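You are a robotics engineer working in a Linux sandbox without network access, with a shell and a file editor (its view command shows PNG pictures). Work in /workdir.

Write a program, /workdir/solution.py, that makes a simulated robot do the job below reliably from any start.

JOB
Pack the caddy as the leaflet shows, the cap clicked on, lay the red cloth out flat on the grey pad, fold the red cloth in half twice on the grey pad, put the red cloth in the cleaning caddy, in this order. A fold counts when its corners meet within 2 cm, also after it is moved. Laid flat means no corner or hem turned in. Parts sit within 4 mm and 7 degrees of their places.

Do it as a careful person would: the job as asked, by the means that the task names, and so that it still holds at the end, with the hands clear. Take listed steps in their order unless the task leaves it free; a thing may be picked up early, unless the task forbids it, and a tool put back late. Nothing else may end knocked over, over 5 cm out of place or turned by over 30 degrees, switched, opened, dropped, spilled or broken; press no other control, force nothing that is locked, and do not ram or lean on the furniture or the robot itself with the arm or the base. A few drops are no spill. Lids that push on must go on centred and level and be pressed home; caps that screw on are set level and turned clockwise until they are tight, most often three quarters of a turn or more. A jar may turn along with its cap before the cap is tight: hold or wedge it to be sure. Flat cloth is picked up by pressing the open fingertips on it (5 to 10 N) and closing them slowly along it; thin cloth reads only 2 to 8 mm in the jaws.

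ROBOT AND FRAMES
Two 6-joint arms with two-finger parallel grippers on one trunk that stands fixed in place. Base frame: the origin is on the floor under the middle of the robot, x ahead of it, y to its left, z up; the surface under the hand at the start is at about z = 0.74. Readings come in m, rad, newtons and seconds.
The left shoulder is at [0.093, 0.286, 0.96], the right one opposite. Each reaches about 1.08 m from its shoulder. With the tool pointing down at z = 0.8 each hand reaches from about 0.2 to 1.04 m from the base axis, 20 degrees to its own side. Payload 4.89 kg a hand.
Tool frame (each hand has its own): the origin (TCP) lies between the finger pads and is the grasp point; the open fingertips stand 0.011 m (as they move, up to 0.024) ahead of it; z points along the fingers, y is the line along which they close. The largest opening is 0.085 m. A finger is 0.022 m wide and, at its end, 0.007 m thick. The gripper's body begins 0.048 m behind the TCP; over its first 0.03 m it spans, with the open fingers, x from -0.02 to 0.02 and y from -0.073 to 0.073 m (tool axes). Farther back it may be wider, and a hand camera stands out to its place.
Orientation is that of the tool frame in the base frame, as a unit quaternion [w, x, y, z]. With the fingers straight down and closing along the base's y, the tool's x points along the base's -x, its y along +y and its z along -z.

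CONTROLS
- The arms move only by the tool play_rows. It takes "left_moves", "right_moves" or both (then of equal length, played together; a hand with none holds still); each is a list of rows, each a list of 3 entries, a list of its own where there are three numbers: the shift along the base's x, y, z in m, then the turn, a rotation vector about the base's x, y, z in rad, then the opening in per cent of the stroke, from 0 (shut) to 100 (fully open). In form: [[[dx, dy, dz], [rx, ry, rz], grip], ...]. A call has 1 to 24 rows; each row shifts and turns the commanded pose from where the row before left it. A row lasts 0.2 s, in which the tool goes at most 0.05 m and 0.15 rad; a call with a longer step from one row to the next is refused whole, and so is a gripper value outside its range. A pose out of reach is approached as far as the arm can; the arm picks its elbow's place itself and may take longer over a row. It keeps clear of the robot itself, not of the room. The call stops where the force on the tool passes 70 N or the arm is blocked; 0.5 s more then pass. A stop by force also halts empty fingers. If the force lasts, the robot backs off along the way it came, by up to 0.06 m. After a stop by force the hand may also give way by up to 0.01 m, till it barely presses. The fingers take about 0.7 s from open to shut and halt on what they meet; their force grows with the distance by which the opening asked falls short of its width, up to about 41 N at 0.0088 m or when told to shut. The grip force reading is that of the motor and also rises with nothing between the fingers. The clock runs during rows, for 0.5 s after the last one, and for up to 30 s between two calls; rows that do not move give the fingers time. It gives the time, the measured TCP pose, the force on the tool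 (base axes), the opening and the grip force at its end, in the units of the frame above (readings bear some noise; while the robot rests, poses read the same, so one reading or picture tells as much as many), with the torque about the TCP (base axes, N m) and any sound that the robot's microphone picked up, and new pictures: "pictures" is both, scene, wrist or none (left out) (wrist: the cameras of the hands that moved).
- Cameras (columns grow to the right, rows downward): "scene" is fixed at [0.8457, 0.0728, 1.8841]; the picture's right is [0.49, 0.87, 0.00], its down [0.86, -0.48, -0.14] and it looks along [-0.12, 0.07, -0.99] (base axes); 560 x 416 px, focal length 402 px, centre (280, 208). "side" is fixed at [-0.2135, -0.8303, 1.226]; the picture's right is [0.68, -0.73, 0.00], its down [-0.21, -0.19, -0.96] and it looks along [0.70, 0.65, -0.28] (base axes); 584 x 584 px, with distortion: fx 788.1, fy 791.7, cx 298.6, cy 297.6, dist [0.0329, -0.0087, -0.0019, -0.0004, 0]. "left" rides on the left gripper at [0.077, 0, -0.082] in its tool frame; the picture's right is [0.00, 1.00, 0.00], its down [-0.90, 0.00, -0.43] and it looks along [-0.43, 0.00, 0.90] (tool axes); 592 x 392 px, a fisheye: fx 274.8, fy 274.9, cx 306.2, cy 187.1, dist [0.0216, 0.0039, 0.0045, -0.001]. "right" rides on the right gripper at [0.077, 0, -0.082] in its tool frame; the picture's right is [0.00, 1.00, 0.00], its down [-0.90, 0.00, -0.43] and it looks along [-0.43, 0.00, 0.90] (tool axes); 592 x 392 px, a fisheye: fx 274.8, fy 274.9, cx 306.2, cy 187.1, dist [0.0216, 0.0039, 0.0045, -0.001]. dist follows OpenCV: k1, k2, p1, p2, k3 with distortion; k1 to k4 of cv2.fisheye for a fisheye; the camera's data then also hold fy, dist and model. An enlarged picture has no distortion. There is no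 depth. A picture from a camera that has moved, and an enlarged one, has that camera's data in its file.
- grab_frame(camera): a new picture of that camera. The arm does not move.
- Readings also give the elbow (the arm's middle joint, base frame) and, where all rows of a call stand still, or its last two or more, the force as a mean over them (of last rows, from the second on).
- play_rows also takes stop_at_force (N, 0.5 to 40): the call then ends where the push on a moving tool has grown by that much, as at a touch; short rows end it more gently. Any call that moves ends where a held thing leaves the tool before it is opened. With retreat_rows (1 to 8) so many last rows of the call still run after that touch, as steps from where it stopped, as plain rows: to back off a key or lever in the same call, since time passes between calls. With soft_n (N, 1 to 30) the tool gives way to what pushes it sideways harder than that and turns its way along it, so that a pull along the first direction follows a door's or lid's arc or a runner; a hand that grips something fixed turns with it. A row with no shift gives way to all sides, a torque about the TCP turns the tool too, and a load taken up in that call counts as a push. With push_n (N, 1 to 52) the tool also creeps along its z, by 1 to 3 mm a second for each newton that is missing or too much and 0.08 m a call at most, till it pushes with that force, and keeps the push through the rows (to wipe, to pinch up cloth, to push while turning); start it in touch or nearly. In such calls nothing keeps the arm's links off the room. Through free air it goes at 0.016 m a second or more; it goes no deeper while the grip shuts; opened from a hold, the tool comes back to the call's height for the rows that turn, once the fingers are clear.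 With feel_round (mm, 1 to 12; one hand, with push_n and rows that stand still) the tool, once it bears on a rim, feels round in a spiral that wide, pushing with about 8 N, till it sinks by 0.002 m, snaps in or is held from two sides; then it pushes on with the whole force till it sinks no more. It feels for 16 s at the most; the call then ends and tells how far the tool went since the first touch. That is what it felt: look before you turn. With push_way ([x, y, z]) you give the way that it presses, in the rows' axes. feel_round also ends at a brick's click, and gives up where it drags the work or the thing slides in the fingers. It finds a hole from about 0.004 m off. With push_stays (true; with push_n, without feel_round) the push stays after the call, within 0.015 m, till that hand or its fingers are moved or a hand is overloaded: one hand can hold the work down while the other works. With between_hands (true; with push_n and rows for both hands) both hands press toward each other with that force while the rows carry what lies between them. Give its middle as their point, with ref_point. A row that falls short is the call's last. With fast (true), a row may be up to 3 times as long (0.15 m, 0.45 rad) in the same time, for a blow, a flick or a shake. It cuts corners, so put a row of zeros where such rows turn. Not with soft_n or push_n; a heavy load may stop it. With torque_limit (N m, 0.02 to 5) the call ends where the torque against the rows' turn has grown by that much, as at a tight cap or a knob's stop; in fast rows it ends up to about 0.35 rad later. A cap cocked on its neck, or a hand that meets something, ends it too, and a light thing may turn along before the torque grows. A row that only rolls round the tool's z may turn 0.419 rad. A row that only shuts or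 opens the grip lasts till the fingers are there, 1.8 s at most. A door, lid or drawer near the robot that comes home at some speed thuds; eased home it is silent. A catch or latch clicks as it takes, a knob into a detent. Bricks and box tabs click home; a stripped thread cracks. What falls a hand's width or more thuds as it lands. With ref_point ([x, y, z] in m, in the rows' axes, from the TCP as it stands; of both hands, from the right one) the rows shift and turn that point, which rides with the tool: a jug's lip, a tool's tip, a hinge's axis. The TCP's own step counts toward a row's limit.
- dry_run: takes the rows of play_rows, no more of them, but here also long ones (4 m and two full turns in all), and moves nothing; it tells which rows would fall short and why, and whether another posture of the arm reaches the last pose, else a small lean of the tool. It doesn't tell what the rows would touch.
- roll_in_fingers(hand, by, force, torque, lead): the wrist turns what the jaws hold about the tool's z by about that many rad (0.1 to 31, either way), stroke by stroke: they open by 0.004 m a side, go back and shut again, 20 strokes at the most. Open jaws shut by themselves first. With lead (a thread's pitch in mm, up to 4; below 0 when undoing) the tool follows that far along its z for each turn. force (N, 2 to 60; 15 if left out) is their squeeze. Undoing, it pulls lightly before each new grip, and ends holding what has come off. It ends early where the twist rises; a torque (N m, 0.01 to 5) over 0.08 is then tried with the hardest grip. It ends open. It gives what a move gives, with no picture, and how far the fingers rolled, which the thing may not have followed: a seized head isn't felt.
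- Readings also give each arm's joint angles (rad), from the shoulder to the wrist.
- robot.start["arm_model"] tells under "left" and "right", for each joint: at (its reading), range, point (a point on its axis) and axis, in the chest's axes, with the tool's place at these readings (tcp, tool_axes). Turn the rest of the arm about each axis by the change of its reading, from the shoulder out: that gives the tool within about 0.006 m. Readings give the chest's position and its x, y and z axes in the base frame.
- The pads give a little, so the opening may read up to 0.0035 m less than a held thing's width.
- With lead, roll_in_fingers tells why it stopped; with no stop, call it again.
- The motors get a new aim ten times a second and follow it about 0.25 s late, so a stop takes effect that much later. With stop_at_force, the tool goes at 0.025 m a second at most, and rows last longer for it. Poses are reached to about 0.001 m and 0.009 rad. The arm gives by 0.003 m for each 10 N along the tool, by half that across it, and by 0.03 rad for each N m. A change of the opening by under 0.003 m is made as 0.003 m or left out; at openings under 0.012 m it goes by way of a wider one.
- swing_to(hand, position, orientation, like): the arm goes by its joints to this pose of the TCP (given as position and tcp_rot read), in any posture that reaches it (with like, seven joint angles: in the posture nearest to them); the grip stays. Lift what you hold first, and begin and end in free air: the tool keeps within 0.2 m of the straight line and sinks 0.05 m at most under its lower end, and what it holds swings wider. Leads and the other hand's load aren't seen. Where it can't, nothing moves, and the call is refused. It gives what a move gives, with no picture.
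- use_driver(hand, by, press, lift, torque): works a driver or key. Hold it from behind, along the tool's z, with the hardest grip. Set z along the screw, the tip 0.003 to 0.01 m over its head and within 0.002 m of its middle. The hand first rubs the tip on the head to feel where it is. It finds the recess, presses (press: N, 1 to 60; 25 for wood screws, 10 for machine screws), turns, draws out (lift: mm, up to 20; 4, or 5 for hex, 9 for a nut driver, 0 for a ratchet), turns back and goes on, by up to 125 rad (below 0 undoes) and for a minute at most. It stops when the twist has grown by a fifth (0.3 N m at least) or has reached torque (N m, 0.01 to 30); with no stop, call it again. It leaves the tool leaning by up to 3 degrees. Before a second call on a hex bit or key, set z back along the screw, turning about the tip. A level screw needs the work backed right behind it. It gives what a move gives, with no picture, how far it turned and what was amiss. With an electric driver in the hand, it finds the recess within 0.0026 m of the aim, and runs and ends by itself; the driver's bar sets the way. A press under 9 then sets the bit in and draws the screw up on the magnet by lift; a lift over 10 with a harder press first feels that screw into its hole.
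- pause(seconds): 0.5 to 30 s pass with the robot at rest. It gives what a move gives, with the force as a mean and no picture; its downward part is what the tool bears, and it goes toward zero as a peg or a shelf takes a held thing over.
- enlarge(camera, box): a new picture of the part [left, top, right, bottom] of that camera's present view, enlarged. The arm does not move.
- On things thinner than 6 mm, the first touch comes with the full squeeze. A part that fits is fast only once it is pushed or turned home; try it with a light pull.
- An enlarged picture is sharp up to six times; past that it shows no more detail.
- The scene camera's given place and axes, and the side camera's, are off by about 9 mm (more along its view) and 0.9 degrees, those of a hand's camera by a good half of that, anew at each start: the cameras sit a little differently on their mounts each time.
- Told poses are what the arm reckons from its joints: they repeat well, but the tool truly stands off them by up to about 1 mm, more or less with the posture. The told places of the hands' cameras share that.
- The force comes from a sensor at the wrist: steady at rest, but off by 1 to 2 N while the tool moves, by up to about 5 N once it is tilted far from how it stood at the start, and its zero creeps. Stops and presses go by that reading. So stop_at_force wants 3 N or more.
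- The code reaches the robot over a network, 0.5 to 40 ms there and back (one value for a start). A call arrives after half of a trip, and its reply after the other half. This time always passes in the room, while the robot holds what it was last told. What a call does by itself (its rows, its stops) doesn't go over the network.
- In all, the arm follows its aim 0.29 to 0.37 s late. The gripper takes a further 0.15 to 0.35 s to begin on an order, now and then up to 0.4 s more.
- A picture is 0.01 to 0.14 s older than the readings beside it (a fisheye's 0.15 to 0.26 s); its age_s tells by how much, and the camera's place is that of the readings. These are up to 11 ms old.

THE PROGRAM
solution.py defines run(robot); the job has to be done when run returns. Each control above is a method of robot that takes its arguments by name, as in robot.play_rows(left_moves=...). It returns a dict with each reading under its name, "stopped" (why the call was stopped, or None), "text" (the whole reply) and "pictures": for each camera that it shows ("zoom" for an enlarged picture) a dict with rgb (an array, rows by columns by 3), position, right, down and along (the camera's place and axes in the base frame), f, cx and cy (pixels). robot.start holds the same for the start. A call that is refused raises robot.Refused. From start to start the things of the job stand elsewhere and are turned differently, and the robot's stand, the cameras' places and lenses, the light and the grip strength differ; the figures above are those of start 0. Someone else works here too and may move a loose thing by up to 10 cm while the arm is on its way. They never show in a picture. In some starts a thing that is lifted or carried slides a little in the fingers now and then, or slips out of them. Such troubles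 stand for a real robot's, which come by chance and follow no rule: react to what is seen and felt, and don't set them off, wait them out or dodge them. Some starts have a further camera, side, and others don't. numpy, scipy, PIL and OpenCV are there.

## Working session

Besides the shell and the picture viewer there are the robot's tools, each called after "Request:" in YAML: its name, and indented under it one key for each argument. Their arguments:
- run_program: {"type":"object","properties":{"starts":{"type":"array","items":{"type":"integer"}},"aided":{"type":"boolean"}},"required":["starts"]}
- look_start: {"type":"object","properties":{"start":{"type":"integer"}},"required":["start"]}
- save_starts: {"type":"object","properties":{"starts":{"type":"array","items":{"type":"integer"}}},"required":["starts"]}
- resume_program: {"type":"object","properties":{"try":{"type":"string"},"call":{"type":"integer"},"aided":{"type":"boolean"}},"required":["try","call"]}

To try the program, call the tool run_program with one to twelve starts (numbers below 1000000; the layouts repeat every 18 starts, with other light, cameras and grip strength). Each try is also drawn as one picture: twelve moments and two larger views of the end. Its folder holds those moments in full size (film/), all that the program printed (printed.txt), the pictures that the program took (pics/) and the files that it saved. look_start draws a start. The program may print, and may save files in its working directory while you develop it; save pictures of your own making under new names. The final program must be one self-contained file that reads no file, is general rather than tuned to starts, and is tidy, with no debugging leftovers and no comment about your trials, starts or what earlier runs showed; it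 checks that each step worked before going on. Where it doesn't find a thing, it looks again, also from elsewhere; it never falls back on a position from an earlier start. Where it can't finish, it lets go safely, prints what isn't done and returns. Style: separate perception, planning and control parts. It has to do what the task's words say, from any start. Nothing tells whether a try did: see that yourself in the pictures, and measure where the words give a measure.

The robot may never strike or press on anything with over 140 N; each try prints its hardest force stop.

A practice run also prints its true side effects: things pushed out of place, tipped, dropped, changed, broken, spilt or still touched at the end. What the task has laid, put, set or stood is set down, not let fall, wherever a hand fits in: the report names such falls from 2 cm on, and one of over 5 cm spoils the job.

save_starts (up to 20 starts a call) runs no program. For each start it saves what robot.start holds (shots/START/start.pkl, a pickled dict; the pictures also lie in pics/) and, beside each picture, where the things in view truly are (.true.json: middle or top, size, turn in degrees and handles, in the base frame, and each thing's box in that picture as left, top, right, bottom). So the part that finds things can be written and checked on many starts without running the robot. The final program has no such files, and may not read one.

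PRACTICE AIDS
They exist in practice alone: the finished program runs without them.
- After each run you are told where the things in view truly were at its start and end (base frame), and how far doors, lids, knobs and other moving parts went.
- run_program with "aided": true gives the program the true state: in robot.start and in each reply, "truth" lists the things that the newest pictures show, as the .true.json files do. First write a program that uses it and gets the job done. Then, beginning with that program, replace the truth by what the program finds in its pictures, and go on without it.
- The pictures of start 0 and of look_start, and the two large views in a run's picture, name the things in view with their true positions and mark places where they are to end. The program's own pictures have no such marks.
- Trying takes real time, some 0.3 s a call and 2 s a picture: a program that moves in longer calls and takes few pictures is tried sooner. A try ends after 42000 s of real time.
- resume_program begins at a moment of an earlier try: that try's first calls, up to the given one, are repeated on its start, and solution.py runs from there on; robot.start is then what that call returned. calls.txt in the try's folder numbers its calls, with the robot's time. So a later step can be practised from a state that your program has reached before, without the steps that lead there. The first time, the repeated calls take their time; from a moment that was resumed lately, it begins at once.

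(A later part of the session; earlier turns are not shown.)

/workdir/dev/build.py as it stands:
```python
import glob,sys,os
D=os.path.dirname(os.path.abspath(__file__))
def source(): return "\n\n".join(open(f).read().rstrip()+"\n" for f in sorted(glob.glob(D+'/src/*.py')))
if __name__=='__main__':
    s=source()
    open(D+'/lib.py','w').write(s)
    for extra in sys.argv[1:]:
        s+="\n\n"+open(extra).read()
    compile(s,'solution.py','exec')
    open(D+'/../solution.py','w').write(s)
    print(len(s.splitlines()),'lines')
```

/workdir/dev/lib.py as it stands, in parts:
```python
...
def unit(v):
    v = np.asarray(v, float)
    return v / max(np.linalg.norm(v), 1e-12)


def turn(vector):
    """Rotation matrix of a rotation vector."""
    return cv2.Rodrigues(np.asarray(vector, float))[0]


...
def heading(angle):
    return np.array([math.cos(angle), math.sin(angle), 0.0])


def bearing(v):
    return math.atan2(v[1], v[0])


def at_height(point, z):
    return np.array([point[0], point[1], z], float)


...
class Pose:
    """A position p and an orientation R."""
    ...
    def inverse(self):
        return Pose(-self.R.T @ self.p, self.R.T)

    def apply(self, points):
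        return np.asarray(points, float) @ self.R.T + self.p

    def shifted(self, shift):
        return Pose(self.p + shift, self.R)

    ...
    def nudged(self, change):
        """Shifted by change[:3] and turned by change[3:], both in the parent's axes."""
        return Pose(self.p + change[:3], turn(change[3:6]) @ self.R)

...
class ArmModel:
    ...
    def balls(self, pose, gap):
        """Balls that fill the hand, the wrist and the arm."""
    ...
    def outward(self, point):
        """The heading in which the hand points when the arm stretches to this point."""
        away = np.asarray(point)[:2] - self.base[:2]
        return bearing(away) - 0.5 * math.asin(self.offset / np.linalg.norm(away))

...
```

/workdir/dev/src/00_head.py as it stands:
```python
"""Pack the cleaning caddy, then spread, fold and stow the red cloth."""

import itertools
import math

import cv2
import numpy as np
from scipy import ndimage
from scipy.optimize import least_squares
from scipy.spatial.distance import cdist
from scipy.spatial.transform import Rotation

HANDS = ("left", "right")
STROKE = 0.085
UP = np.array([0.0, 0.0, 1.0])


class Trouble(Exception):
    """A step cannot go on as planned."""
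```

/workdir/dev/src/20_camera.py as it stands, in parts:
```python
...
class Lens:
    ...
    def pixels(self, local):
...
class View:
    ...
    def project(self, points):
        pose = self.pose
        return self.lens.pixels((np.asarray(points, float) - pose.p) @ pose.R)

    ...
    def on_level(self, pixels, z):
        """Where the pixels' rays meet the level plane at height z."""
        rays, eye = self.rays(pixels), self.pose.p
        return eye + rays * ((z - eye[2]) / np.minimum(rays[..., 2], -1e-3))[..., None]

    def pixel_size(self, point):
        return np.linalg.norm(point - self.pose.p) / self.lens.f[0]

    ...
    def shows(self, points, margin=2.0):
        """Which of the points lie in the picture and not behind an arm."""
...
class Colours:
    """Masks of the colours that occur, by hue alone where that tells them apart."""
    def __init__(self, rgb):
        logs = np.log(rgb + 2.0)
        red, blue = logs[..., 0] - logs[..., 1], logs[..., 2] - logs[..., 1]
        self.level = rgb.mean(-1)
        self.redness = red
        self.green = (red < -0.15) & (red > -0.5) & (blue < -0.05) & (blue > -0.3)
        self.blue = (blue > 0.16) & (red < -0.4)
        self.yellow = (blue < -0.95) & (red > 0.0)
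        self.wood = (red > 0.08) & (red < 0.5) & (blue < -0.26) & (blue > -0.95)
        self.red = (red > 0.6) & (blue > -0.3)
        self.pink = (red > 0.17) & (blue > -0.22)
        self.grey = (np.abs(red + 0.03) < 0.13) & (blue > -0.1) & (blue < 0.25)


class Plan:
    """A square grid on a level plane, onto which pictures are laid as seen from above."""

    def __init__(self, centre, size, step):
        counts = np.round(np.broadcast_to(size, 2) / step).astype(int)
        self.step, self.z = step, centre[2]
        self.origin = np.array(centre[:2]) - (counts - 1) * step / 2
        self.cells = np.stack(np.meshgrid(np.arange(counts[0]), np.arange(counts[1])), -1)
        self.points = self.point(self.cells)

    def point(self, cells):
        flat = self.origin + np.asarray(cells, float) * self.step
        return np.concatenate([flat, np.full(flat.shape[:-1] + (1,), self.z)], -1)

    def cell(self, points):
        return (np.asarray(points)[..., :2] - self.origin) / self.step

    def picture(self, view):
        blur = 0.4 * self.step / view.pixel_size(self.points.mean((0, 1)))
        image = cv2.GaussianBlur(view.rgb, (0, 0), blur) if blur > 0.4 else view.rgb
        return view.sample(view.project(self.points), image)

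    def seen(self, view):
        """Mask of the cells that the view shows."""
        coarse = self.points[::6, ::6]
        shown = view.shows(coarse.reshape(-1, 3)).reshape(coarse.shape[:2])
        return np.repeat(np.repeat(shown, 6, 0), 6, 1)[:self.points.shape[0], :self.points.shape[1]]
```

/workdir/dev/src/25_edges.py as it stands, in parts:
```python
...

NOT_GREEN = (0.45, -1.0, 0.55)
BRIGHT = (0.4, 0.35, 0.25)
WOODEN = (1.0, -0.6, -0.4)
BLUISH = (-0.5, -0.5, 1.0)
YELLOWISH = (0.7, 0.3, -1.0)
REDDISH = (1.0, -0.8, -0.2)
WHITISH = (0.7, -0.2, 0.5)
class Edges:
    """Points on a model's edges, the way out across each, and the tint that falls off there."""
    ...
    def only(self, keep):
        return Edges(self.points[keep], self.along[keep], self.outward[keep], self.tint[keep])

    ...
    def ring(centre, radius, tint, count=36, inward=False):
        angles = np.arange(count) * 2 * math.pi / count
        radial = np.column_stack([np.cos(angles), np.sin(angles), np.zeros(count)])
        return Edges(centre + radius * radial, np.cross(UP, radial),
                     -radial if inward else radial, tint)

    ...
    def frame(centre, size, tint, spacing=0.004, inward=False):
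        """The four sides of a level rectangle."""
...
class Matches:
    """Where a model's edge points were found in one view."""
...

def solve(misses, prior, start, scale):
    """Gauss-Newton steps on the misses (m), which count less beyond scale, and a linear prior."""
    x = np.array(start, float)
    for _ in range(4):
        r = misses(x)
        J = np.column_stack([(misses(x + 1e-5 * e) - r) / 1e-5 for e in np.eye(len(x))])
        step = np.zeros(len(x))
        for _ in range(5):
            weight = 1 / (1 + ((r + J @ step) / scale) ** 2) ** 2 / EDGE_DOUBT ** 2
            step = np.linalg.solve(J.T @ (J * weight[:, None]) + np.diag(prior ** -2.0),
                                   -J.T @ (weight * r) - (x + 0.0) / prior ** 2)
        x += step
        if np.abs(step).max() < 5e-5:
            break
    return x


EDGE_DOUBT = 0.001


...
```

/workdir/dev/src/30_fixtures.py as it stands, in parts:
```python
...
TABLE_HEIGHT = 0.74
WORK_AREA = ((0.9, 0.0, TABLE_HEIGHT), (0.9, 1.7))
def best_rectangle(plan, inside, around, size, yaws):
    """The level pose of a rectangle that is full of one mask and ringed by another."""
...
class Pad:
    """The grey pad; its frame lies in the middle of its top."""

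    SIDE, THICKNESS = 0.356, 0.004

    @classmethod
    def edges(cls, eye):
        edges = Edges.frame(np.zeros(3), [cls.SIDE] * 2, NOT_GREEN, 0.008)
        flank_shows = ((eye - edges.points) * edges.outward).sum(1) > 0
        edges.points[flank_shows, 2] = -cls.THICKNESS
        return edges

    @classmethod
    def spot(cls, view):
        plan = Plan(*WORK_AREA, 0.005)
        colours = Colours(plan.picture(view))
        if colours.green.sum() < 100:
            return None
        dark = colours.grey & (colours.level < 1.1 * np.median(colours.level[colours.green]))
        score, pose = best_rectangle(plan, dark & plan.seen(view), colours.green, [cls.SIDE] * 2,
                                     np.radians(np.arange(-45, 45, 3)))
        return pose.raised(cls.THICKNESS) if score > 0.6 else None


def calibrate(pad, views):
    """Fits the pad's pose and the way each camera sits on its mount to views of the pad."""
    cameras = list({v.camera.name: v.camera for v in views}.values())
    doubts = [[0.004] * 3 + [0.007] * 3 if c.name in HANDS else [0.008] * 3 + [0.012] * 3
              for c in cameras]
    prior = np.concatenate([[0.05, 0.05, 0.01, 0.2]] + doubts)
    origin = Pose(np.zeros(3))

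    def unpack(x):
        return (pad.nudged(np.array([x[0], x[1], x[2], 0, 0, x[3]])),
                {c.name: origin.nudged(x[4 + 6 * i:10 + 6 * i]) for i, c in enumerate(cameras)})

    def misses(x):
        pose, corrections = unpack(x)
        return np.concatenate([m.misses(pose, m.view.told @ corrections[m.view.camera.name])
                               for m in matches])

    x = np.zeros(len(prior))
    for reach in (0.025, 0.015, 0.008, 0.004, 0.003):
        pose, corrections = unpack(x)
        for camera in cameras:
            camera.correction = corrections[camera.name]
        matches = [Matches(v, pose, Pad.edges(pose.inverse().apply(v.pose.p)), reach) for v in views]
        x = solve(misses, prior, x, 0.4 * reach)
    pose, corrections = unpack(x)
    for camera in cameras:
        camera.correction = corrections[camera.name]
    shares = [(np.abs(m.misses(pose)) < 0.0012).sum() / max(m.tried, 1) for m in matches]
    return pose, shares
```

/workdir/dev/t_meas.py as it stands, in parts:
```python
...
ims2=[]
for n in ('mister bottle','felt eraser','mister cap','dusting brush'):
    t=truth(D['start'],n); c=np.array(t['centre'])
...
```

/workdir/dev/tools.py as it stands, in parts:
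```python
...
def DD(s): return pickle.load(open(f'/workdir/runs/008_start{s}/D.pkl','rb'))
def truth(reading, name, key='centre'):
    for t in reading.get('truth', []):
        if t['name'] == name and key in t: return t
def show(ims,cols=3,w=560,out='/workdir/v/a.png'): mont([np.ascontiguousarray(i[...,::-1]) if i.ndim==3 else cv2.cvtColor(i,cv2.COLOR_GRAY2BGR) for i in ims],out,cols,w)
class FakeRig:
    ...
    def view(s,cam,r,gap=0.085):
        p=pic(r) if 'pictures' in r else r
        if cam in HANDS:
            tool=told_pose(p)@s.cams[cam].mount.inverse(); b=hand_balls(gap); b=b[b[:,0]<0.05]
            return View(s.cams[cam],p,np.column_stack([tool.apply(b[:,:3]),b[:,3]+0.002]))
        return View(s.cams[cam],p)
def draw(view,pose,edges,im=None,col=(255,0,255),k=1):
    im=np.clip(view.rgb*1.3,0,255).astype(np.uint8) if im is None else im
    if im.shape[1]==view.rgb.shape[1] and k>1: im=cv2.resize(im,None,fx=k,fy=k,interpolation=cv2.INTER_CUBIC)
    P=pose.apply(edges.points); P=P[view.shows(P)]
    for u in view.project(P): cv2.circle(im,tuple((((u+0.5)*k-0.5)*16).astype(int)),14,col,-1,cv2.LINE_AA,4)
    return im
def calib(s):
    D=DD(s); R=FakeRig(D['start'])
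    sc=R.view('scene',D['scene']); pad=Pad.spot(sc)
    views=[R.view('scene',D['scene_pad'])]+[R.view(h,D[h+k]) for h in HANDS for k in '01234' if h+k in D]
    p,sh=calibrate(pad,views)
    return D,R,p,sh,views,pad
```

View /workdir/v/a.png

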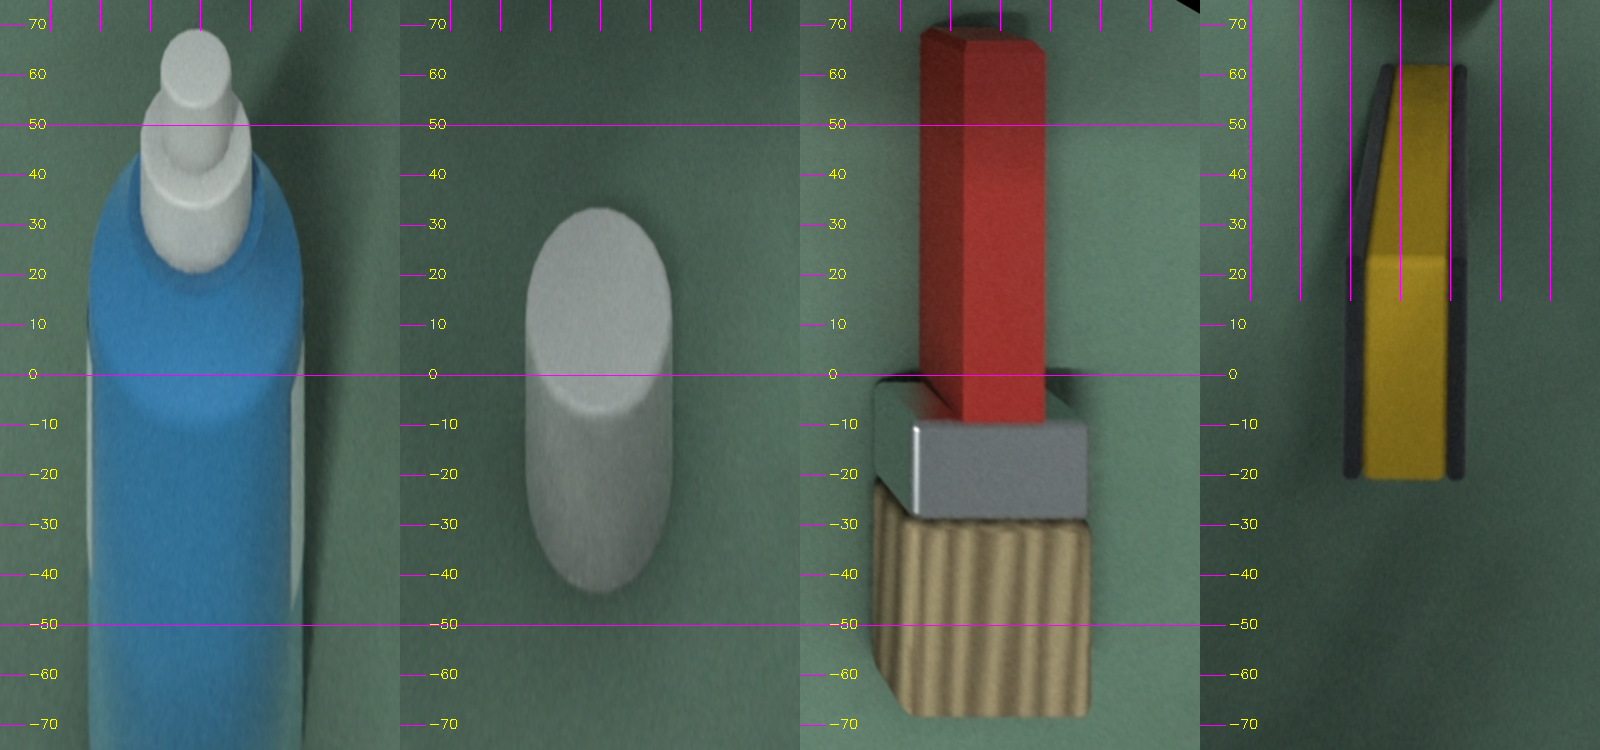

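```bash
cd /workdir/dev; python3 - <<'EOF'
s=open('src/25_edges.py').read()
a=s.index('def solve(')
s=s[:a]+'''def solve(misses, doubt, start, scale):
    """Gauss-Newton steps on the misses (m), which count less beyond scale; x is 0 within doubt."""
    x = np.array(start, float)
    for _ in range(4):
        r = misses(x)
        J = np.column_stack([(misses(x + 1e-5 * e) - r) / 1e-5 for e in np.eye(len(x))])
        step = np.zeros(len(x))
        for _ in range(5):
            weight = 1 / (1 + ((r + J @ step) / scale) ** 2) ** 2 / EDGE_DOUBT ** 2
            step = np.linalg.solve(J.T @ (J * weight[:, None]) + np.diag(doubt ** -2.0),
                                   -J.T @ (weight * r) - x / doubt ** 2)
        x += step
        if np.abs(step).max() < 5e-5:
            break
    return x


def fit_pose(model, pose, views, doubt, reaches=(0.008, 0.004, 0.002), axes=np.eye(3)):
    """Moves the model onto its edges, within doubt (m and rad, along the given axes).

    Returns the pose and the share of the edge points in view that then fit."""
    doubt = np.array(doubt, float)
    free = np.flatnonzero(doubt)
    embed = np.kron(np.eye(2), axes)[:, free]
    x = np.zeros(len(free))

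    def placed(change):
        return pose.nudged(embed @ change)

    matches = []
    for reach in reaches:
        now = placed(x)
        matches = [Matches(v, now, model.edges(now.inverse().apply(v.pose.p)), reach) for v in views]
        if sum(len(m.points) for m in matches) < 8:
            return now, 0.0
        x = solve(lambda c: np.concatenate([m.misses(placed(c)) for m in matches]),
                  doubt[free], x, 0.5 * reach)
    fitting = sum((np.abs(m.misses(placed(x))) < 0.0004 + 0.6 * m.pixel).sum() for m in matches)
    return placed(x), fitting / sum(m.tried for m in matches)
'''
s=s.replace("NOT_GREEN = ","EDGE_DOUBT = 0.001\nNOT_GREEN = ",1)
open('src/25_edges.py','w').write(s)
s=open('src/30_fixtures.py').read()
a=s.index('def calibrate(')
s=s[:a]+'''def calibrate(pad, views, pad_doubt):
    """Fits the pad's pose, and the way each camera sits on its mount, to views of the pad.

    Returns the pose and, for each view, the share of the pad's outline that fits."""
    cameras = list({v.camera.name: v.camera for v in views}.values())
    before = {c.name: c.correction for c in cameras}
    doubt = np.concatenate([pad_doubt * np.array([1, 1, 0.2, 4])] + [
        [0.004] * 3 + [0.008] * 3 if c.name in HANDS else [0.01] * 3 + [0.02] * 3 for c in cameras])

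    def unpack(x):
        return (pad.nudged(np.array([x[0], x[1], x[2], 0, 0, x[3]])),
                {c.name: before[c.name].nudged(x[4 + 6 * i:10 + 6 * i])
                 for i, c in enumerate(cameras)})

    def misses(x):
        pose, corrections = unpack(x)
        return np.concatenate([m.misses(pose, m.view.told @ corrections[m.view.camera.name])
                               for m in matches])

    x, pose = np.zeros(len(doubt)), pad
    for reach in (0.022, 0.014, 0.008, 0.004, 0.003):
        matches = [Matches(v, pose, Pad.edges(pose.inverse().apply(v.pose.p)), reach) for v in views]
        x = solve(misses, doubt, x, 0.4 * reach)
        pose, corrections = unpack(x)
        for camera in cameras:
            camera.correction = corrections[camera.name]
    return pose, [(np.abs(m.misses(pose)) < 0.0012).sum() / max(m.tried, 1) for m in matches]


def aim_camera(view, seen, true):
    """Turns the view's camera on its mount so that what it saw at one point lies at another."""
    a, b = (unit(view.pose.inverse().apply(p)) for p in (seen, true))
    view.camera.correction = view.camera.correction @ Pose(np.zeros(3), turn(np.cross(a, b)))


class Box:
    """An obstacle."""

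    def __init__(self, pose, size):
        self.pose, self.half = pose, np.array(size, float) / 2

    def distances(self, points):
        beyond = np.abs((points - self.pose.p) @ self.pose.R) - self.half
        return np.linalg.norm(np.maximum(beyond, 0), axis=-1) + np.minimum(beyond.max(-1), 0)


class Caddy:
    """The caddy; its frame lies under its middle, with x toward the block of sockets."""

    SIZE, BLOCK, HEIGHT = (0.28, 0.224), 0.07, 0.042
    WALL, WALL_HEIGHT, FLOOR = 0.007, 0.028, 0.006
    TRAY_MIDDLE = np.array([-0.031, 0.0, FLOOR])
    ROUND_SOCKET = np.array([0.105, 0.068, HEIGHT])
    WIDE_SOCKET = np.array([0.105, -0.003, HEIGHT])
    SMALL_SOCKET = np.array([0.105, -0.072, HEIGHT])

    @classmethod
    def edges(cls, eye):
        edges = (Edges.ring(cls.ROUND_SOCKET, 0.022, BRIGHT, inward=True)
                 + Edges.frame(cls.WIDE_SOCKET, (0.047, 0.027), BRIGHT, 0.003, inward=True)
                 + Edges.frame(cls.SMALL_SOCKET, (0.018, 0.018), BRIGHT, 0.002, inward=True))
        top = Edges.frame(np.array([0.105, 0.0, cls.HEIGHT]), (cls.BLOCK, cls.SIZE[1]), WOODEN)
        top = top.only((top.outward[:, 0] > -0.5) & (((eye - top.points) * top.outward).sum(1) < 0))
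        foot = Edges.frame(np.zeros(3), cls.SIZE, WOODEN, 0.008)
        return edges + top + foot.only(((eye - foot.points) * foot.outward).sum(1) > 0.02)

    @classmethod
    def spot(cls, view, table):
        plan = Plan(at_height(WORK_AREA[0], table + 0.025), WORK_AREA[1], 0.005)
        colours = Colours(plan.picture(view))
        score, pose = best_rectangle(plan, colours.wood, ~colours.wood, cls.SIZE,
                                     np.radians(np.arange(-90, 90, 4)))
        if score < 0.65:
            return None
        guesses = [Pose(at_height(pose.p, table), pose.R @ turn(UP * a)) for a in (0, math.pi)]
        return max((cls.refine(g, [view], 0.02) for g in guesses), key=lambda fit: fit[1])[0]

    @classmethod
    def refine(cls, pose, views, reach=0.005):
        return fit_pose(cls, pose, views, [reach, reach, 0.0007, 0, 0, 4 * reach],
                        [r for r in (0.02, 0.01, 0.005, 0.0025, 0.0015) if r <= reach])

    @classmethod
    def boxes(cls, pose):
        (length, width), wall, high = cls.SIZE, cls.WALL, cls.WALL_HEIGHT
        shapes = [((0.105, 0, cls.HEIGHT / 2), (cls.BLOCK, width, cls.HEIGHT)),
                  ((0, 0, cls.FLOOR / 2), (length, width, cls.FLOOR)),
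                  (((wall - length) / 2, 0, high / 2), (wall, width, high)),
                  ((0, (width - wall) / 2, high / 2), (length, wall, high)),
                  ((0, (wall - width) / 2, high / 2), (length, wall, high))]
        return [Box(pose @ Pose(middle), size) for middle, size in shapes]


def spot_leaflet(view, pad):
    """A box round the leaflet, which leans back from its lower edge behind the pad."""
    plan = Plan(pad.apply([0.3, 0.0, -Pad.THICKNESS]), (0.4, 1.1), 0.004)
    colours = Colours(plan.picture(view))
    white = colours.grey & (colours.level > 1.45 * np.median(colours.level[colours.green]))
    white = cv2.morphologyEx(white.astype(np.uint8), cv2.MORPH_CLOSE, np.ones((3, 3)))
    labels, count = ndimage.label(white)
    sizes = np.bincount(labels.ravel(), minlength=2)[1:]
    foot, yaw, width = pad.apply([Pad.SIDE / 2, 0.0, 0.0]), 0.0, 0.7
    if count and sizes.max() * plan.step ** 2 > 0.01:
        sheet = labels == 1 + sizes.argmax()
        rows = np.flatnonzero(sheet.any(1))
        front = plan.point(np.column_stack([sheet[rows].argmax(1), rows]))
        best = 0
        for angle in np.radians(np.arange(-35, 36, 1.0)):
            depth = front @ heading(angle)
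            near = depth < np.sort(depth)[4] + 0.007
            if near.sum() > max(best, 40):
                best, side = near.sum(), front[near] @ heading(angle + math.pi / 2)
                foot = (np.sort(depth)[4] * heading(angle)
                        + (side.min() + side.max()) / 2 * heading(angle + math.pi / 2))
                yaw, width = angle, np.ptp(side) + 0.02
    leaning = Pose(at_height(foot, plan.z), turn(UP * yaw) @ turn([0.0, 0.55, 0.0]))
    return Box(leaning @ Pose([0.05, 0.0, 0.16]), (0.1, width, 0.38))
'''
open('src/30_fixtures.py','w').write(s)
s=open('src/00_head.py').read()
s=s.replace("from scipy.optimize import least_squares\n","from scipy.spatial import ConvexHull\n")
open('src/00_head.py','w').write(s)
s=open('src/20_camera.py').read()
a=s.index("        self.green ="); b=s.index("class Plan")
s=s[:a]+'''        self.green = (red < -0.15) & (red > -0.5) & (blue < -0.05) & (blue > -0.3)
        self.blue = (blue > 0.12) & (red < -0.35)
        self.yellow = (blue < -0.85) & (red > 0.0)
        self.wood = (red > 0.06) & (red < 0.5) & (blue < -0.22) & (blue > -0.85)
        self.red = (red > 0.6) & (blue > -0.3)
        self.pink = (red > 0.17) & (blue > -0.2)
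        self.grey = (np.abs(red + 0.01) < 0.13) & (blue > -0.11) & (blue < 0.25)
        ground = np.median(self.level[self.green]) if self.green.sum() > 50 else self.level.mean()
        self.white = self.grey & (self.level > 1.05 * ground)
        self.dark = self.grey & ~self.white


'''+s[b:]
open('src/20_camera.py','w').write(s)
s=open('src/30_fixtures.py').read()
s=s.replace('''        if colours.green.sum() < 100:
            return None
        dark = colours.grey & (colours.level < 1.1 * np.median(colours.level[colours.green]))
        score, pose = best_rectangle(plan, dark & plan.seen(view), colours.green, [cls.SIDE] * 2,
                                     np.radians(np.arange(-45, 45, 3)))
''','''        score, pose = best_rectangle(plan, colours.dark & plan.seen(view), colours.green,
                                     [cls.SIDE] * 2, np.radians(np.arange(-45, 45, 3)))
''')
open('src/30_fixtures.py','w').write(s)
EOF
cat > src/35_parts.py <<'EOF'
# ======================================================================================
# Perception: the loose parts
# ======================================================================================

def lathe(*profile):
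    """Corners of a solid of revolution about z, from pairs of radius and height."""
    angles = np.arange(32) * math.pi / 16
    return [[r * math.cos(a), r * math.sin(a), z] for r, z in profile for a in angles]


def brick(x, y, z):
    return list(itertools.product(x, y, z))


class Piece:
    """A convex piece of a part, of one colour; joined names the faces that others cover."""

    def __init__(self, corners, colour, tint=None, joined=(), label=(1.0, 1.0)):
        hull = ConvexHull(corners)
        self.corners, self.colour, self.tint, self.label = hull.points, colour, tint, label
        self.faces = hull.equations
        self.planes = np.unique(hull.equations.round(7), axis=0)
        self.bare = ~(self.faces[:, :3] @ np.reshape(joined, (-1, 3)).T > 0.999).any(1)
        self.face, slot = np.divmod(np.arange(3 * len(self.faces)), 3)
        self.neighbour = hull.neighbors[self.face, slot]
        self.apex, self.a, self.b = (hull.points[hull.simplices[self.face, (slot + k) % 3]]
                                     for k in range(3))

    def entry(self, eye, rays):
        """How far each ray runs from the eye to this piece; infinity where it misses."""
        height = self.planes[:, :3] @ eye + self.planes[:, 3]
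        slope = rays @ self.planes[:, :3].T
        slope[np.abs(slope) < 1e-9] = 1e-9
        reach = -height / slope
        enters = np.where(slope < 0, reach, 0.0).max(1)
        return np.where(enters < np.where(slope > 0, reach, np.inf).min(1), enters, np.inf)

    def outline(self, eye):
        """Edges round the faces that show from the eye."""
        shown = self.bare & (self.faces[:, :3] @ eye + self.faces[:, 3] > 0)
        rim = np.flatnonzero(shown[self.face] & ~shown[self.neighbour])
        lengths = np.linalg.norm(self.b[rim] - self.a[rim], axis=1)
        counts = np.ceil(lengths / 0.003).astype(int)
        share = np.concatenate([[]] + [(np.arange(n) + 0.5) / n for n in counts])[:, None]
        a, b, apex = (np.repeat(v[rim], counts, axis=0) for v in (self.a, self.b, self.apex))
        along = (b - a) / np.repeat(lengths, counts)[:, None]
        out = (a - apex) - along * ((a - apex) * along).sum(1, keepdims=True)
        points = a + share * (b - a)
        edges = Edges(points, along, out / np.linalg.norm(out, axis=1, keepdims=True), self.tint)
        return edges.only(~self.labelled(points))

    def labelled(self, points):
        return (points[:, 2] > self.label[0]) & (points[:, 2] < self.label[1])


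class Part:
    """A loose part; its frame lies in its middle, and z points up when it is in its place.

    rests lists the part's axes that can point up as it lies or stands, the wanted one first;
    grips lists (point, closing axis, width) for the fingers."""

    def __init__(self, name, pieces, rests, grips, twins):
        self.name, self.pieces, self.grips, self.twins = name, pieces, grips, twins
        self.round = twins is None
        self.corners = np.vstack([p.corners for p in pieces])
        self.size = np.ptp(self.corners, axis=0)
        self.rests = [turn(unit(np.cross(up, UP) + [1e-9, 0, 0]) * math.acos(up[2])) for up in rests]
        self.key = pieces[0].colour
        grid = np.stack(np.meshgrid(*[np.linspace(-s / 2 + 0.006, s / 2 - 0.006, max(2, int(s / 0.011)))
                                      for s in self.size]), -1).reshape(-1, 3)
        depth = np.max([-(grid @ p.planes[:, :3].T + p.planes[:, 3]).max(1) for p in pieces], axis=0)
        self.balls = np.column_stack([grid, np.full(len(grid), 0.007)])[depth > -0.003]

    def resting(self, R, point, level):
        """The pose in which the part, turned by R, rests on this level over the point."""
        return Pose(at_height(point, level - (self.corners @ R[2]).min()), R)

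    def lowest(self, pose):
        return pose.p[2] + (self.corners @ pose.R[2]).min()

    def balls_at(self, pose):
        return np.column_stack([pose.apply(self.balls[:, :3]), self.balls[:, 3]])

    def first_hits(self, eye, rays):
        """The piece that each ray meets first (-1 for none), and how far away."""
        reach = np.array([p.entry(eye, rays) for p in self.pieces])
        return np.where(np.isfinite(reach.min(0)), reach.argmin(0), -1), reach.min(0)

    def edges(self, eye):
        edges = Edges()
        for piece in self.pieces:
            if piece.tint is None:
                continue
            outline = piece.outline(eye)
            if not len(outline.points):
                continue
            away = outline.points - eye
            distance = np.linalg.norm(away, axis=1)
            rays = away / distance[:, None]
            _, reach = self.first_hits(eye, rays)
            aside = np.cross(rays, outline.along)
            aside *= (np.sign((aside * outline.outward).sum(1))
                      / (np.linalg.norm(aside, axis=1) + 1e-9))[:, None]
            behind, _ = self.first_hits(eye, away + 0.0015 * aside)
            alike = np.array([p.colour == piece.colour for p in self.pieces] + [False])[behind]
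            edges += outline.only((reach > distance - 0.001) & ~alike)
        return edges


BOTTLE = Part("mister bottle",
              [Piece(lathe((0.0208, -0.063), (0.0208, 0.021), (0.013, 0.033)), "blue", BLUISH,
                     label=(-0.038, 0.012)),
               Piece(lathe((0.011, 0.033), (0.011, 0.047)), "white", WHITISH, [-UP]),
               Piece(lathe((0.007, 0.047), (0.007, 0.063)), "white", WHITISH, [-UP])],
              [(0, 0, 1), (1, 0, 0)], [((0, 0, 0.010), (0, 1, 0), 0.042)], None)
CAP = Part("mister cap", [Piece(lathe((0.0145, -0.016), (0.0145, 0.016)), "white", WHITISH)],
           [(0, 0, 1), (1, 0, 0)], [((0, 0, 0.002), (0, 1, 0), 0.029)], None)
ERASER = Part("felt eraser",
              [Piece(brick((-0.0082, 0.0082), (-0.0225, 0.0225), (-0.0425, 0.0425)), "yellow",
                     YELLOWISH, [(1, 0, 0), (-1, 0, 0)])]
              + [Piece(brick((s * 0.0082, s * 0.0123), (-0.0225, 0.0225), (-0.0425, 0.0425)), "dark")
                 for s in (1, -1)],
              [(0, 0, 1), (0, 1, 0), (1, 0, 0)],
              [((0, 0, s * 0.024), axis, width) for s in (1, -1)
               for axis, width in (((1, 0, 0), 0.025), ((0, 1, 0), 0.045))],
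              [np.diag(d) for d in ((1, 1, 1), (-1, -1, 1), (1, -1, -1), (-1, 1, -1))])
BRUSH = Part("dusting brush",
             [Piece(brick((-0.008, 0.008), (-0.008, 0.008), (-0.0675, 0.0095)), "red", REDDISH, [UP]),
              Piece(brick((-0.0175, 0.0175), (-0.008, 0.008), (0.0095, 0.029)), "grey"),
              Piece(brick((-0.018, 0.018), (-0.007, 0.007), (0.029, 0.0675)), "wood", WOODEN, [-UP])],
             [(0, 1, 0), (1, 0, 0)],
             [((0, 0, 0.018), (1, 0, 0), 0.035), ((0, 0, 0.018), (0, 1, 0), 0.016)],
             [np.diag(d) for d in ((1, 1, 1), (-1, -1, 1))])
PARTS = (BOTTLE, CAP, ERASER, BRUSH)


class Patch:
    """A sparse grid of a view's pixels round a point, against which poses of a part are scored."""

    def __init__(self, view, point, radius, count=44):
        half = radius / view.pixel_size(point)
        steps = np.linspace(-half, half, count)
        grid = np.round(view.project(point) + np.stack(np.meshgrid(steps, steps), -1)).astype(int)
        self.shape, self.view = grid.shape[:2], view
        self.pixels = np.clip(grid.reshape(-1, 2), 0, view.lens.size - 1)
        self.rays = view.rays(self.pixels)
        self.seen = view.shows(view.pose.p + self.rays * np.linalg.norm(point - view.pose.p))

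    def mask(self, colour):
        return getattr(self.view.colours, colour)[self.pixels[:, 1], self.pixels[:, 0]] & self.seen

    def paint(self, part, pose):
        """For each pixel, the piece of the part that should show there; -1 for none, -2 for a label."""
        eye, rays = pose.inverse().apply(self.view.pose.p), self.rays @ pose.R
        pieces, reach = part.first_hits(eye, rays)
        first = np.flatnonzero(pieces == 0)
        pieces[first[part.pieces[0].labelled(eye + rays[first] * reach[first, None])]] = -2
        return pieces

    def likeness(self, part, pose):
        """0 to 1: how well the colours bear out the part at this pose."""
        pieces = self.paint(part, pose)
        shown = (pieces >= 0) & self.seen
        key = self.mask(part.key)
        if ((pieces == 0) & self.seen).sum() < 4:
            return 0.0
        near = ndimage.binary_dilation((pieces != -1).reshape(self.shape), iterations=4).ravel()
        stray = (key & near & (pieces == -1)).sum()
        right = sum((self.mask("grey" if p.colour in ("white", "dark") else p.colour)
                     & (pieces == i)).sum() for i, p in enumerate(part.pieces))
        own = (key & (pieces == 0)).sum() / (((pieces == 0) & self.seen).sum() + stray)
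        return 0.5 * own + 0.5 * right / (shown.sum() + stray)


def colour_blobs(view, colour, level, least, bridge):
    """Middles (pixels) of the patches of one colour that lie over the work area, largest first."""
    pixel = view.pixel_size(view.on_level(view.lens.size / 2.0, level))
    mask = getattr(view.colours, colour).astype(np.uint8)
    mask = cv2.morphologyEx(mask, cv2.MORPH_OPEN, np.ones((max(2, int(least / pixel)),) * 2))
    labels, count = ndimage.label(cv2.dilate(mask, np.ones((1 + int(bridge / pixel),) * 2)))
    blobs = []
    for index, window in enumerate(ndimage.find_objects(labels), 1):
        rows, columns = np.nonzero((labels[window] == index) & (mask[window] > 0))
        middle = np.array([columns.mean() + window[1].start, rows.mean() + window[0].start])
        point = view.on_level(middle, level)
        area = len(rows) * view.pixel_size(point) ** 2
        if (1.2e-4 < area < 8e-3 and view.shows([point])[0]
                and (np.abs(point - WORK_AREA[0])[:2] < np.array(WORK_AREA[1]) * (0.39, 0.5)).all()):
            blobs.append((area, middle))
    return [middle for _, middle in sorted(blobs, key=lambda b: -b[0])]


RESTING_DOUBT = [0.01, 0.01, 0.0008, 0.002, 0.002, 0.3]


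def spot_part(part, view, level_at, allowed=lambda point: True):
    """The resting pose of the part that fits the view best, and its likeness (0 to 1)."""
    least, bridge = {"white": (0.015, 0.0), "red": (0.009, 0.0), "blue": (0.004, 0.05),
                     "yellow": (0.003, 0.004)}[part.key]
    best = (None, 0.0)
    for middle in colour_blobs(view, part.key, TABLE_HEIGHT + 0.02, least, bridge)[:8]:
        if not allowed(view.on_level(middle, TABLE_HEIGHT + 0.02)):
            continue
        guesses = []
        for number, rest in enumerate(part.rests):
            anchor = view.on_level(middle, part.resting(rest, UP, TABLE_HEIGHT).p[2])
            level = level_at(anchor)
            patch = Patch(view, anchor, part.size.max() * (0.9 if part is BRUSH else 0.75) + 0.01, 36)
            half_turn = part is ERASER or part is CAP
            yaws = [0.0] if part.round and not number else np.arange(0, 6.28 / (1 + half_turn), 0.3927)
            for yaw in yaws:
                pose = part.resting(turn(UP * yaw) @ rest, anchor, level)
                drawn = patch.pixels[patch.paint(part, pose) == 0]
                if len(drawn):
                    pose = pose.shifted(view.on_level(middle, pose.p[2])
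                                        - view.on_level(drawn.mean(0), pose.p[2]))
                    guesses.append((patch.likeness(part, pose) - 0.04 * number, number, pose))
        for likeness, number, pose in sorted(guesses, key=lambda g: -g[0])[:3]:
            if likeness > 0.3:
                pose, share = fit_pose(part, pose, [view], RESTING_DOUBT, (0.01, 0.005, 0.0025))
                score = 0.6 * part_likeness(part, pose, view) + 0.4 * share - 0.04 * number
                best = max(best, (pose, score), key=lambda b: b[1])
        if best[1] > 0.8:
            break
    return best


def part_likeness(part, pose, view):
    return Patch(view, pose.p, 0.6 * part.size.max() + 0.012).likeness(part, pose)
EOF
python3 - <<'EOF'
s=open('tools.py').read()
a=s.index("def calib(")
s=s[:a]+'''def calib(s):
    D=DD(s); R=FakeRig(D['start'])
    views=[R.view(h,D[h+k]) for h in HANDS for k in '01234' if h+k in D]
    pad=Pad.spot(R.view('right',D['right3']))
    p,sh=calibrate(pad,views,0.05)
    sc=R.view('scene',D['scene']); aim_camera(sc,Pad.spot(sc).p,p.p)
    p,sh2=calibrate(p,[R.view('scene',D['scene_pad'])],1e-5)
    return D,R,p,sh+sh2,views,pad
'''
open('tools.py','w').write(s)
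EOF
python3 build.py; cat > t_parts.py <<'EOF'
from tools import *
import time
ims=[]
for s in (1,5,11,18,22,35):
    D,R,pad,sh,views,p0=calib(s); T=D['start']
    print(s,(pad.p-truth(T,'grey pad','top')['top'])*1000,np.round(sh,2))
    sc=R.view('scene',D['scene']); cad=Caddy.spot(sc,pad.p[2]-0.004); c0=np.array(truth(T,'cleaning caddy','top')['top'])+[0.031,0,-0.006]
    c2,q=Caddy.refine(cad,[R.view('right',D['cad0'])],0.01) if 'cad0' in D else (cad,0)
    lf=spot_leaflet(sc,pad)
    print('  caddy',(cad.p-c0)*1000,(c2.p-c0)*1000,round(q,2),round(bearing(c2.R[:,0]),3),'leaflet',(lf.pose@Pose([-0.05,0,-0.16])).p,lf.half[1].round(2))
    v=R.view('scene',D['scene_parts']); im=None
    for part in PARTS:
        t0=time.time(); pose,sc_=spot_part(part,v,lambda p:pad.p[2]-0.004); dt=time.time()-t0
        t=truth(T,part.name); out=f'  {part.name:14s} {sc_:.2f} {dt:.1f}s {(pose.p-t["centre"])*1000 if pose else None} up {pose.R[2].round(1) if pose else None}'
        if pose: im=draw(v,pose,part.edges(pose.inverse().apply(v.pose.p)),im)
        for k in '01':
            if part.name+k in D:
                w=R.view('left',D[part.name+k]); p2,s2=spot_part(part,w,lambda p:pad.p[2]-0.004)
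                out+=f' | {s2:.2f} {((p2.p-t["centre"])*1000).round(1) if p2 else None}'
                if s==18 and k=='0' and p2: ims.append(draw(w,p2,part.edges(p2.inverse().apply(w.pose.p))))
        print(out)
    if s in (18,35) and im is not None: ims.append(im)
show(ims,3,560)
EOF
python3 t_parts.py
```

```text
1002 lines
1 [-0.515  -0.5146 -0.2829] [0.94 0.95 0.95 0.95 0.95 0.95 0.95 0.96]
  caddy [ 0.2365 -1.5392 -1.096 ] [-0.5271 -0.0627  0.348 ] 0.98 0.001 leaflet [ 1.0571 -0.0702  0.7397] 0.22
  mister bottle  0.75 0.1s [ 1.2992  0.7108 -0.26  ] up [-0.  0.  1.] | 0.68 [ 1.4  0.5 -0.2] | 0.58 [ 1.8 -2.7 -0.5]
  mister cap     0.90 0.1s [-0.0121  0.2766 -0.2895] up [-0.  0.  1.] | 0.99 [-0.  -0.2 -0.3] | 0.91 [ 0.7 -1.1 -0.4]
  felt eraser    0.85 0.1s [-0.34   -0.0825  0.181 ] up [-0. -0.  1.] | 0.93 [ 0.5  0.2 -0.3] | 0.88 [ 0.6 -0.6 -0.1]
  dusting brush  0.00 0.0s None up None | 0.83 [ 0.6  0.5 -0.4] | 0.74 [10.3 57.7 -0.5]
5 [-0.0064 -0.4653 -0.4477] [0.92 0.94 0.92 0.93 0.92 0.94 0.92 0.96]
  caddy [ 0.1005 -1.0492 -0.6632] [ 0.1005 -1.0492 -0.6632] 0 -0.002 leaflet [ 1.0726 -0.1643  0.7396] 0.22
  mister bottle  0.80 0.1s [ 3.1403  0.8014 -0.4523] up [-0.  0.  1.] | 0.61 [ 1.9  0.9 -0.8] | 0.58 [ 2.5 -2.1 -1. ]
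  mister cap     0.96 0.1s [ 0.9548 -0.1116 -0.4457] up [-0.  0.  1.] | 0.96 [ 0.3 -0.1 -0.5] | 0.89 [ 0.7 -0.4 -0.6]
  felt eraser    0.86 0.1s [ 1.126  -0.5873  0.0275] up [ 0. -0.  1.] | 0.93 [ 1.  -0.2 -0.1] | 0.91 [ 1.2 -0.4 -0.3]
  dusting brush  0.00 0.1s None up None | 0.71 [ 3.7 56.8 -0.3] | 0.86 [ 1.  -0.6 -0.5]
11 [-1.5462  0.014  -0.9786] [1.   1.   0.99 0.95 0.99 1.   0.96 0.89 1.  ]
  caddy [-2.2178 -0.6218 -0.3912] [-1.8552  0.5207 -0.2142] 1.0 -0.003 leaflet [1.0288 0.0899 0.739 ] 0.22
  mister bottle  0.75 0.2s [ 1.5075  0.9681 -0.8152] up [-0. -0.  1.] | 0.56 [ 0.5 -0.  -1. ] | 0.55 [ 0.8 -2.6 -0.7]
  mister cap     0.85 0.1s [ 0.2726 -0.0101 -0.9997] up [0. 0. 1.] | 0.94 [-1.  -0.3 -1.1] | 0.93 [-0.7 -0.6 -1.1]
  felt eraser    0.85 0.1s [-0.7501  0.0655 -0.5286] up [ 0. -0.  1.] | 0.94 [-0.8 -0.1 -0.7] | 0.93 [-1.5 -0.9 -0.7]
  dusting brush  0.92 0.1s [ 0.4042  2.3518 -1.1635] up [0. 1. 0.] | 0.83 [-0.2 -0.5 -0.9] | 0.85 [-0.3 -1.3 -1.5]
18 [-0.6828  0.0346  0.8286] [0.93 0.96 0.92 0.93 0.98 0.95 0.94 0.96 0.96 0.95 0.95]
  caddy [ 0.2304 -1.2408  0.6456] [-0.5271  0.0334  1.2861] 1.0 0.0 leaflet [1.0609 0.0853 0.7408] 0.22
  mister bottle  0.76 0.2s [0.889  1.3928 0.8884] up [ 0. -0.  1.] | 0.70 [-0.1 -0.2  1.6] | 0.68 [ 1.3 -2.   0.7]
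  mister cap     0.86 0.1s [0.1737 0.5622 0.8011] up [0. 0. 1.] | 0.96 [ 0.  -0.2  0.8] | 0.92 [ 0.4 -0.3  0.7]
  felt eraser    0.86 0.1s [0.0827 0.2087 1.2687] up [-0. -0.  1.]
  dusting brush  0.85 0.1s [-0.1586  2.7642  0.7384] up [0. 1. 0.] | 0.82 [0.3 0.7 0.6] | 0.70 [-18.3  56.    0.6]
22 [-0.5418  0.0844 -1.212 ] [0.94 0.97 0.95 0.91 0.99 0.98 0.94 0.96 0.94 0.93 0.96]
  caddy [-1.2928 -1.0915 -1.217 ] [-1.209   0.6532 -0.4465] 0.99 -0.003 leaflet [ 1.0352 -0.0464  0.7388] 0.22
  mister bottle  0.76 0.3s [ 1.8381  0.8508 -1.1389] up [-0.  0.  1.] | 0.59 [ 0.6  1.5 -0.7] | 0.60 [ 0.7 -1.3 -1.6]
  mister cap     0.90 0.1s [ 1.4683  0.3804 -1.2385] up [0. 0. 1.] | 0.97 [-0.2  0.2 -1.2] | 0.92 [-0.6 -0.4 -1.3]
  felt eraser    0.86 0.1s [ 0.7134  0.064  -0.7862] up [ 0. -0.  1.] | 0.96 [-0.3  0.8 -1.1] | 0.52 [-5.8 -3.7 -0.7]
  dusting brush  0.90 0.1s [ 1.2065  1.8127 -1.2749] up [-0.  1.  0.] | 0.86 [-0.2  0.2 -1.1] | 0.73 [-1.6 57.9 -1.5]
35 [-1.4038  0.3425  0.1692] [0.73 0.91 0.77 0.71 0.77 0.93]
  caddy [ 0.786  -0.2818  0.0138] [ 0.786  -0.2818  0.0138] 0 0.004 leaflet [1.0106 0.0088 0.7402] 0.22
  mister bottle  0.78 0.2s [-0.8052  1.8303  0.2343] up [-0.  0.  1.] | 0.62 [0.4 0.6 0.8] | 0.57 [ 0.6 -0.8  0.3]
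  mister cap     0.88 0.1s [-2.705   2.5428  0.1633] up [-0.  0.  1.] | 0.93 [-1.7  1.8  0.1]
  felt eraser    0.86 0.1s [-2.6398  2.451   0.6578] up [ 0. -0.  1.] | 0.93 [-1.4  1.   0.3] | 0.94 [-1.7  1.8  0.5]
  dusting brush  0.90 0.1s [-1.3683  1.0943  0.0188] up [0. 1. 0.] | 0.84 [-0.8  0.5  0.1] | 0.79 [10.8 58.8 -0.1]
```

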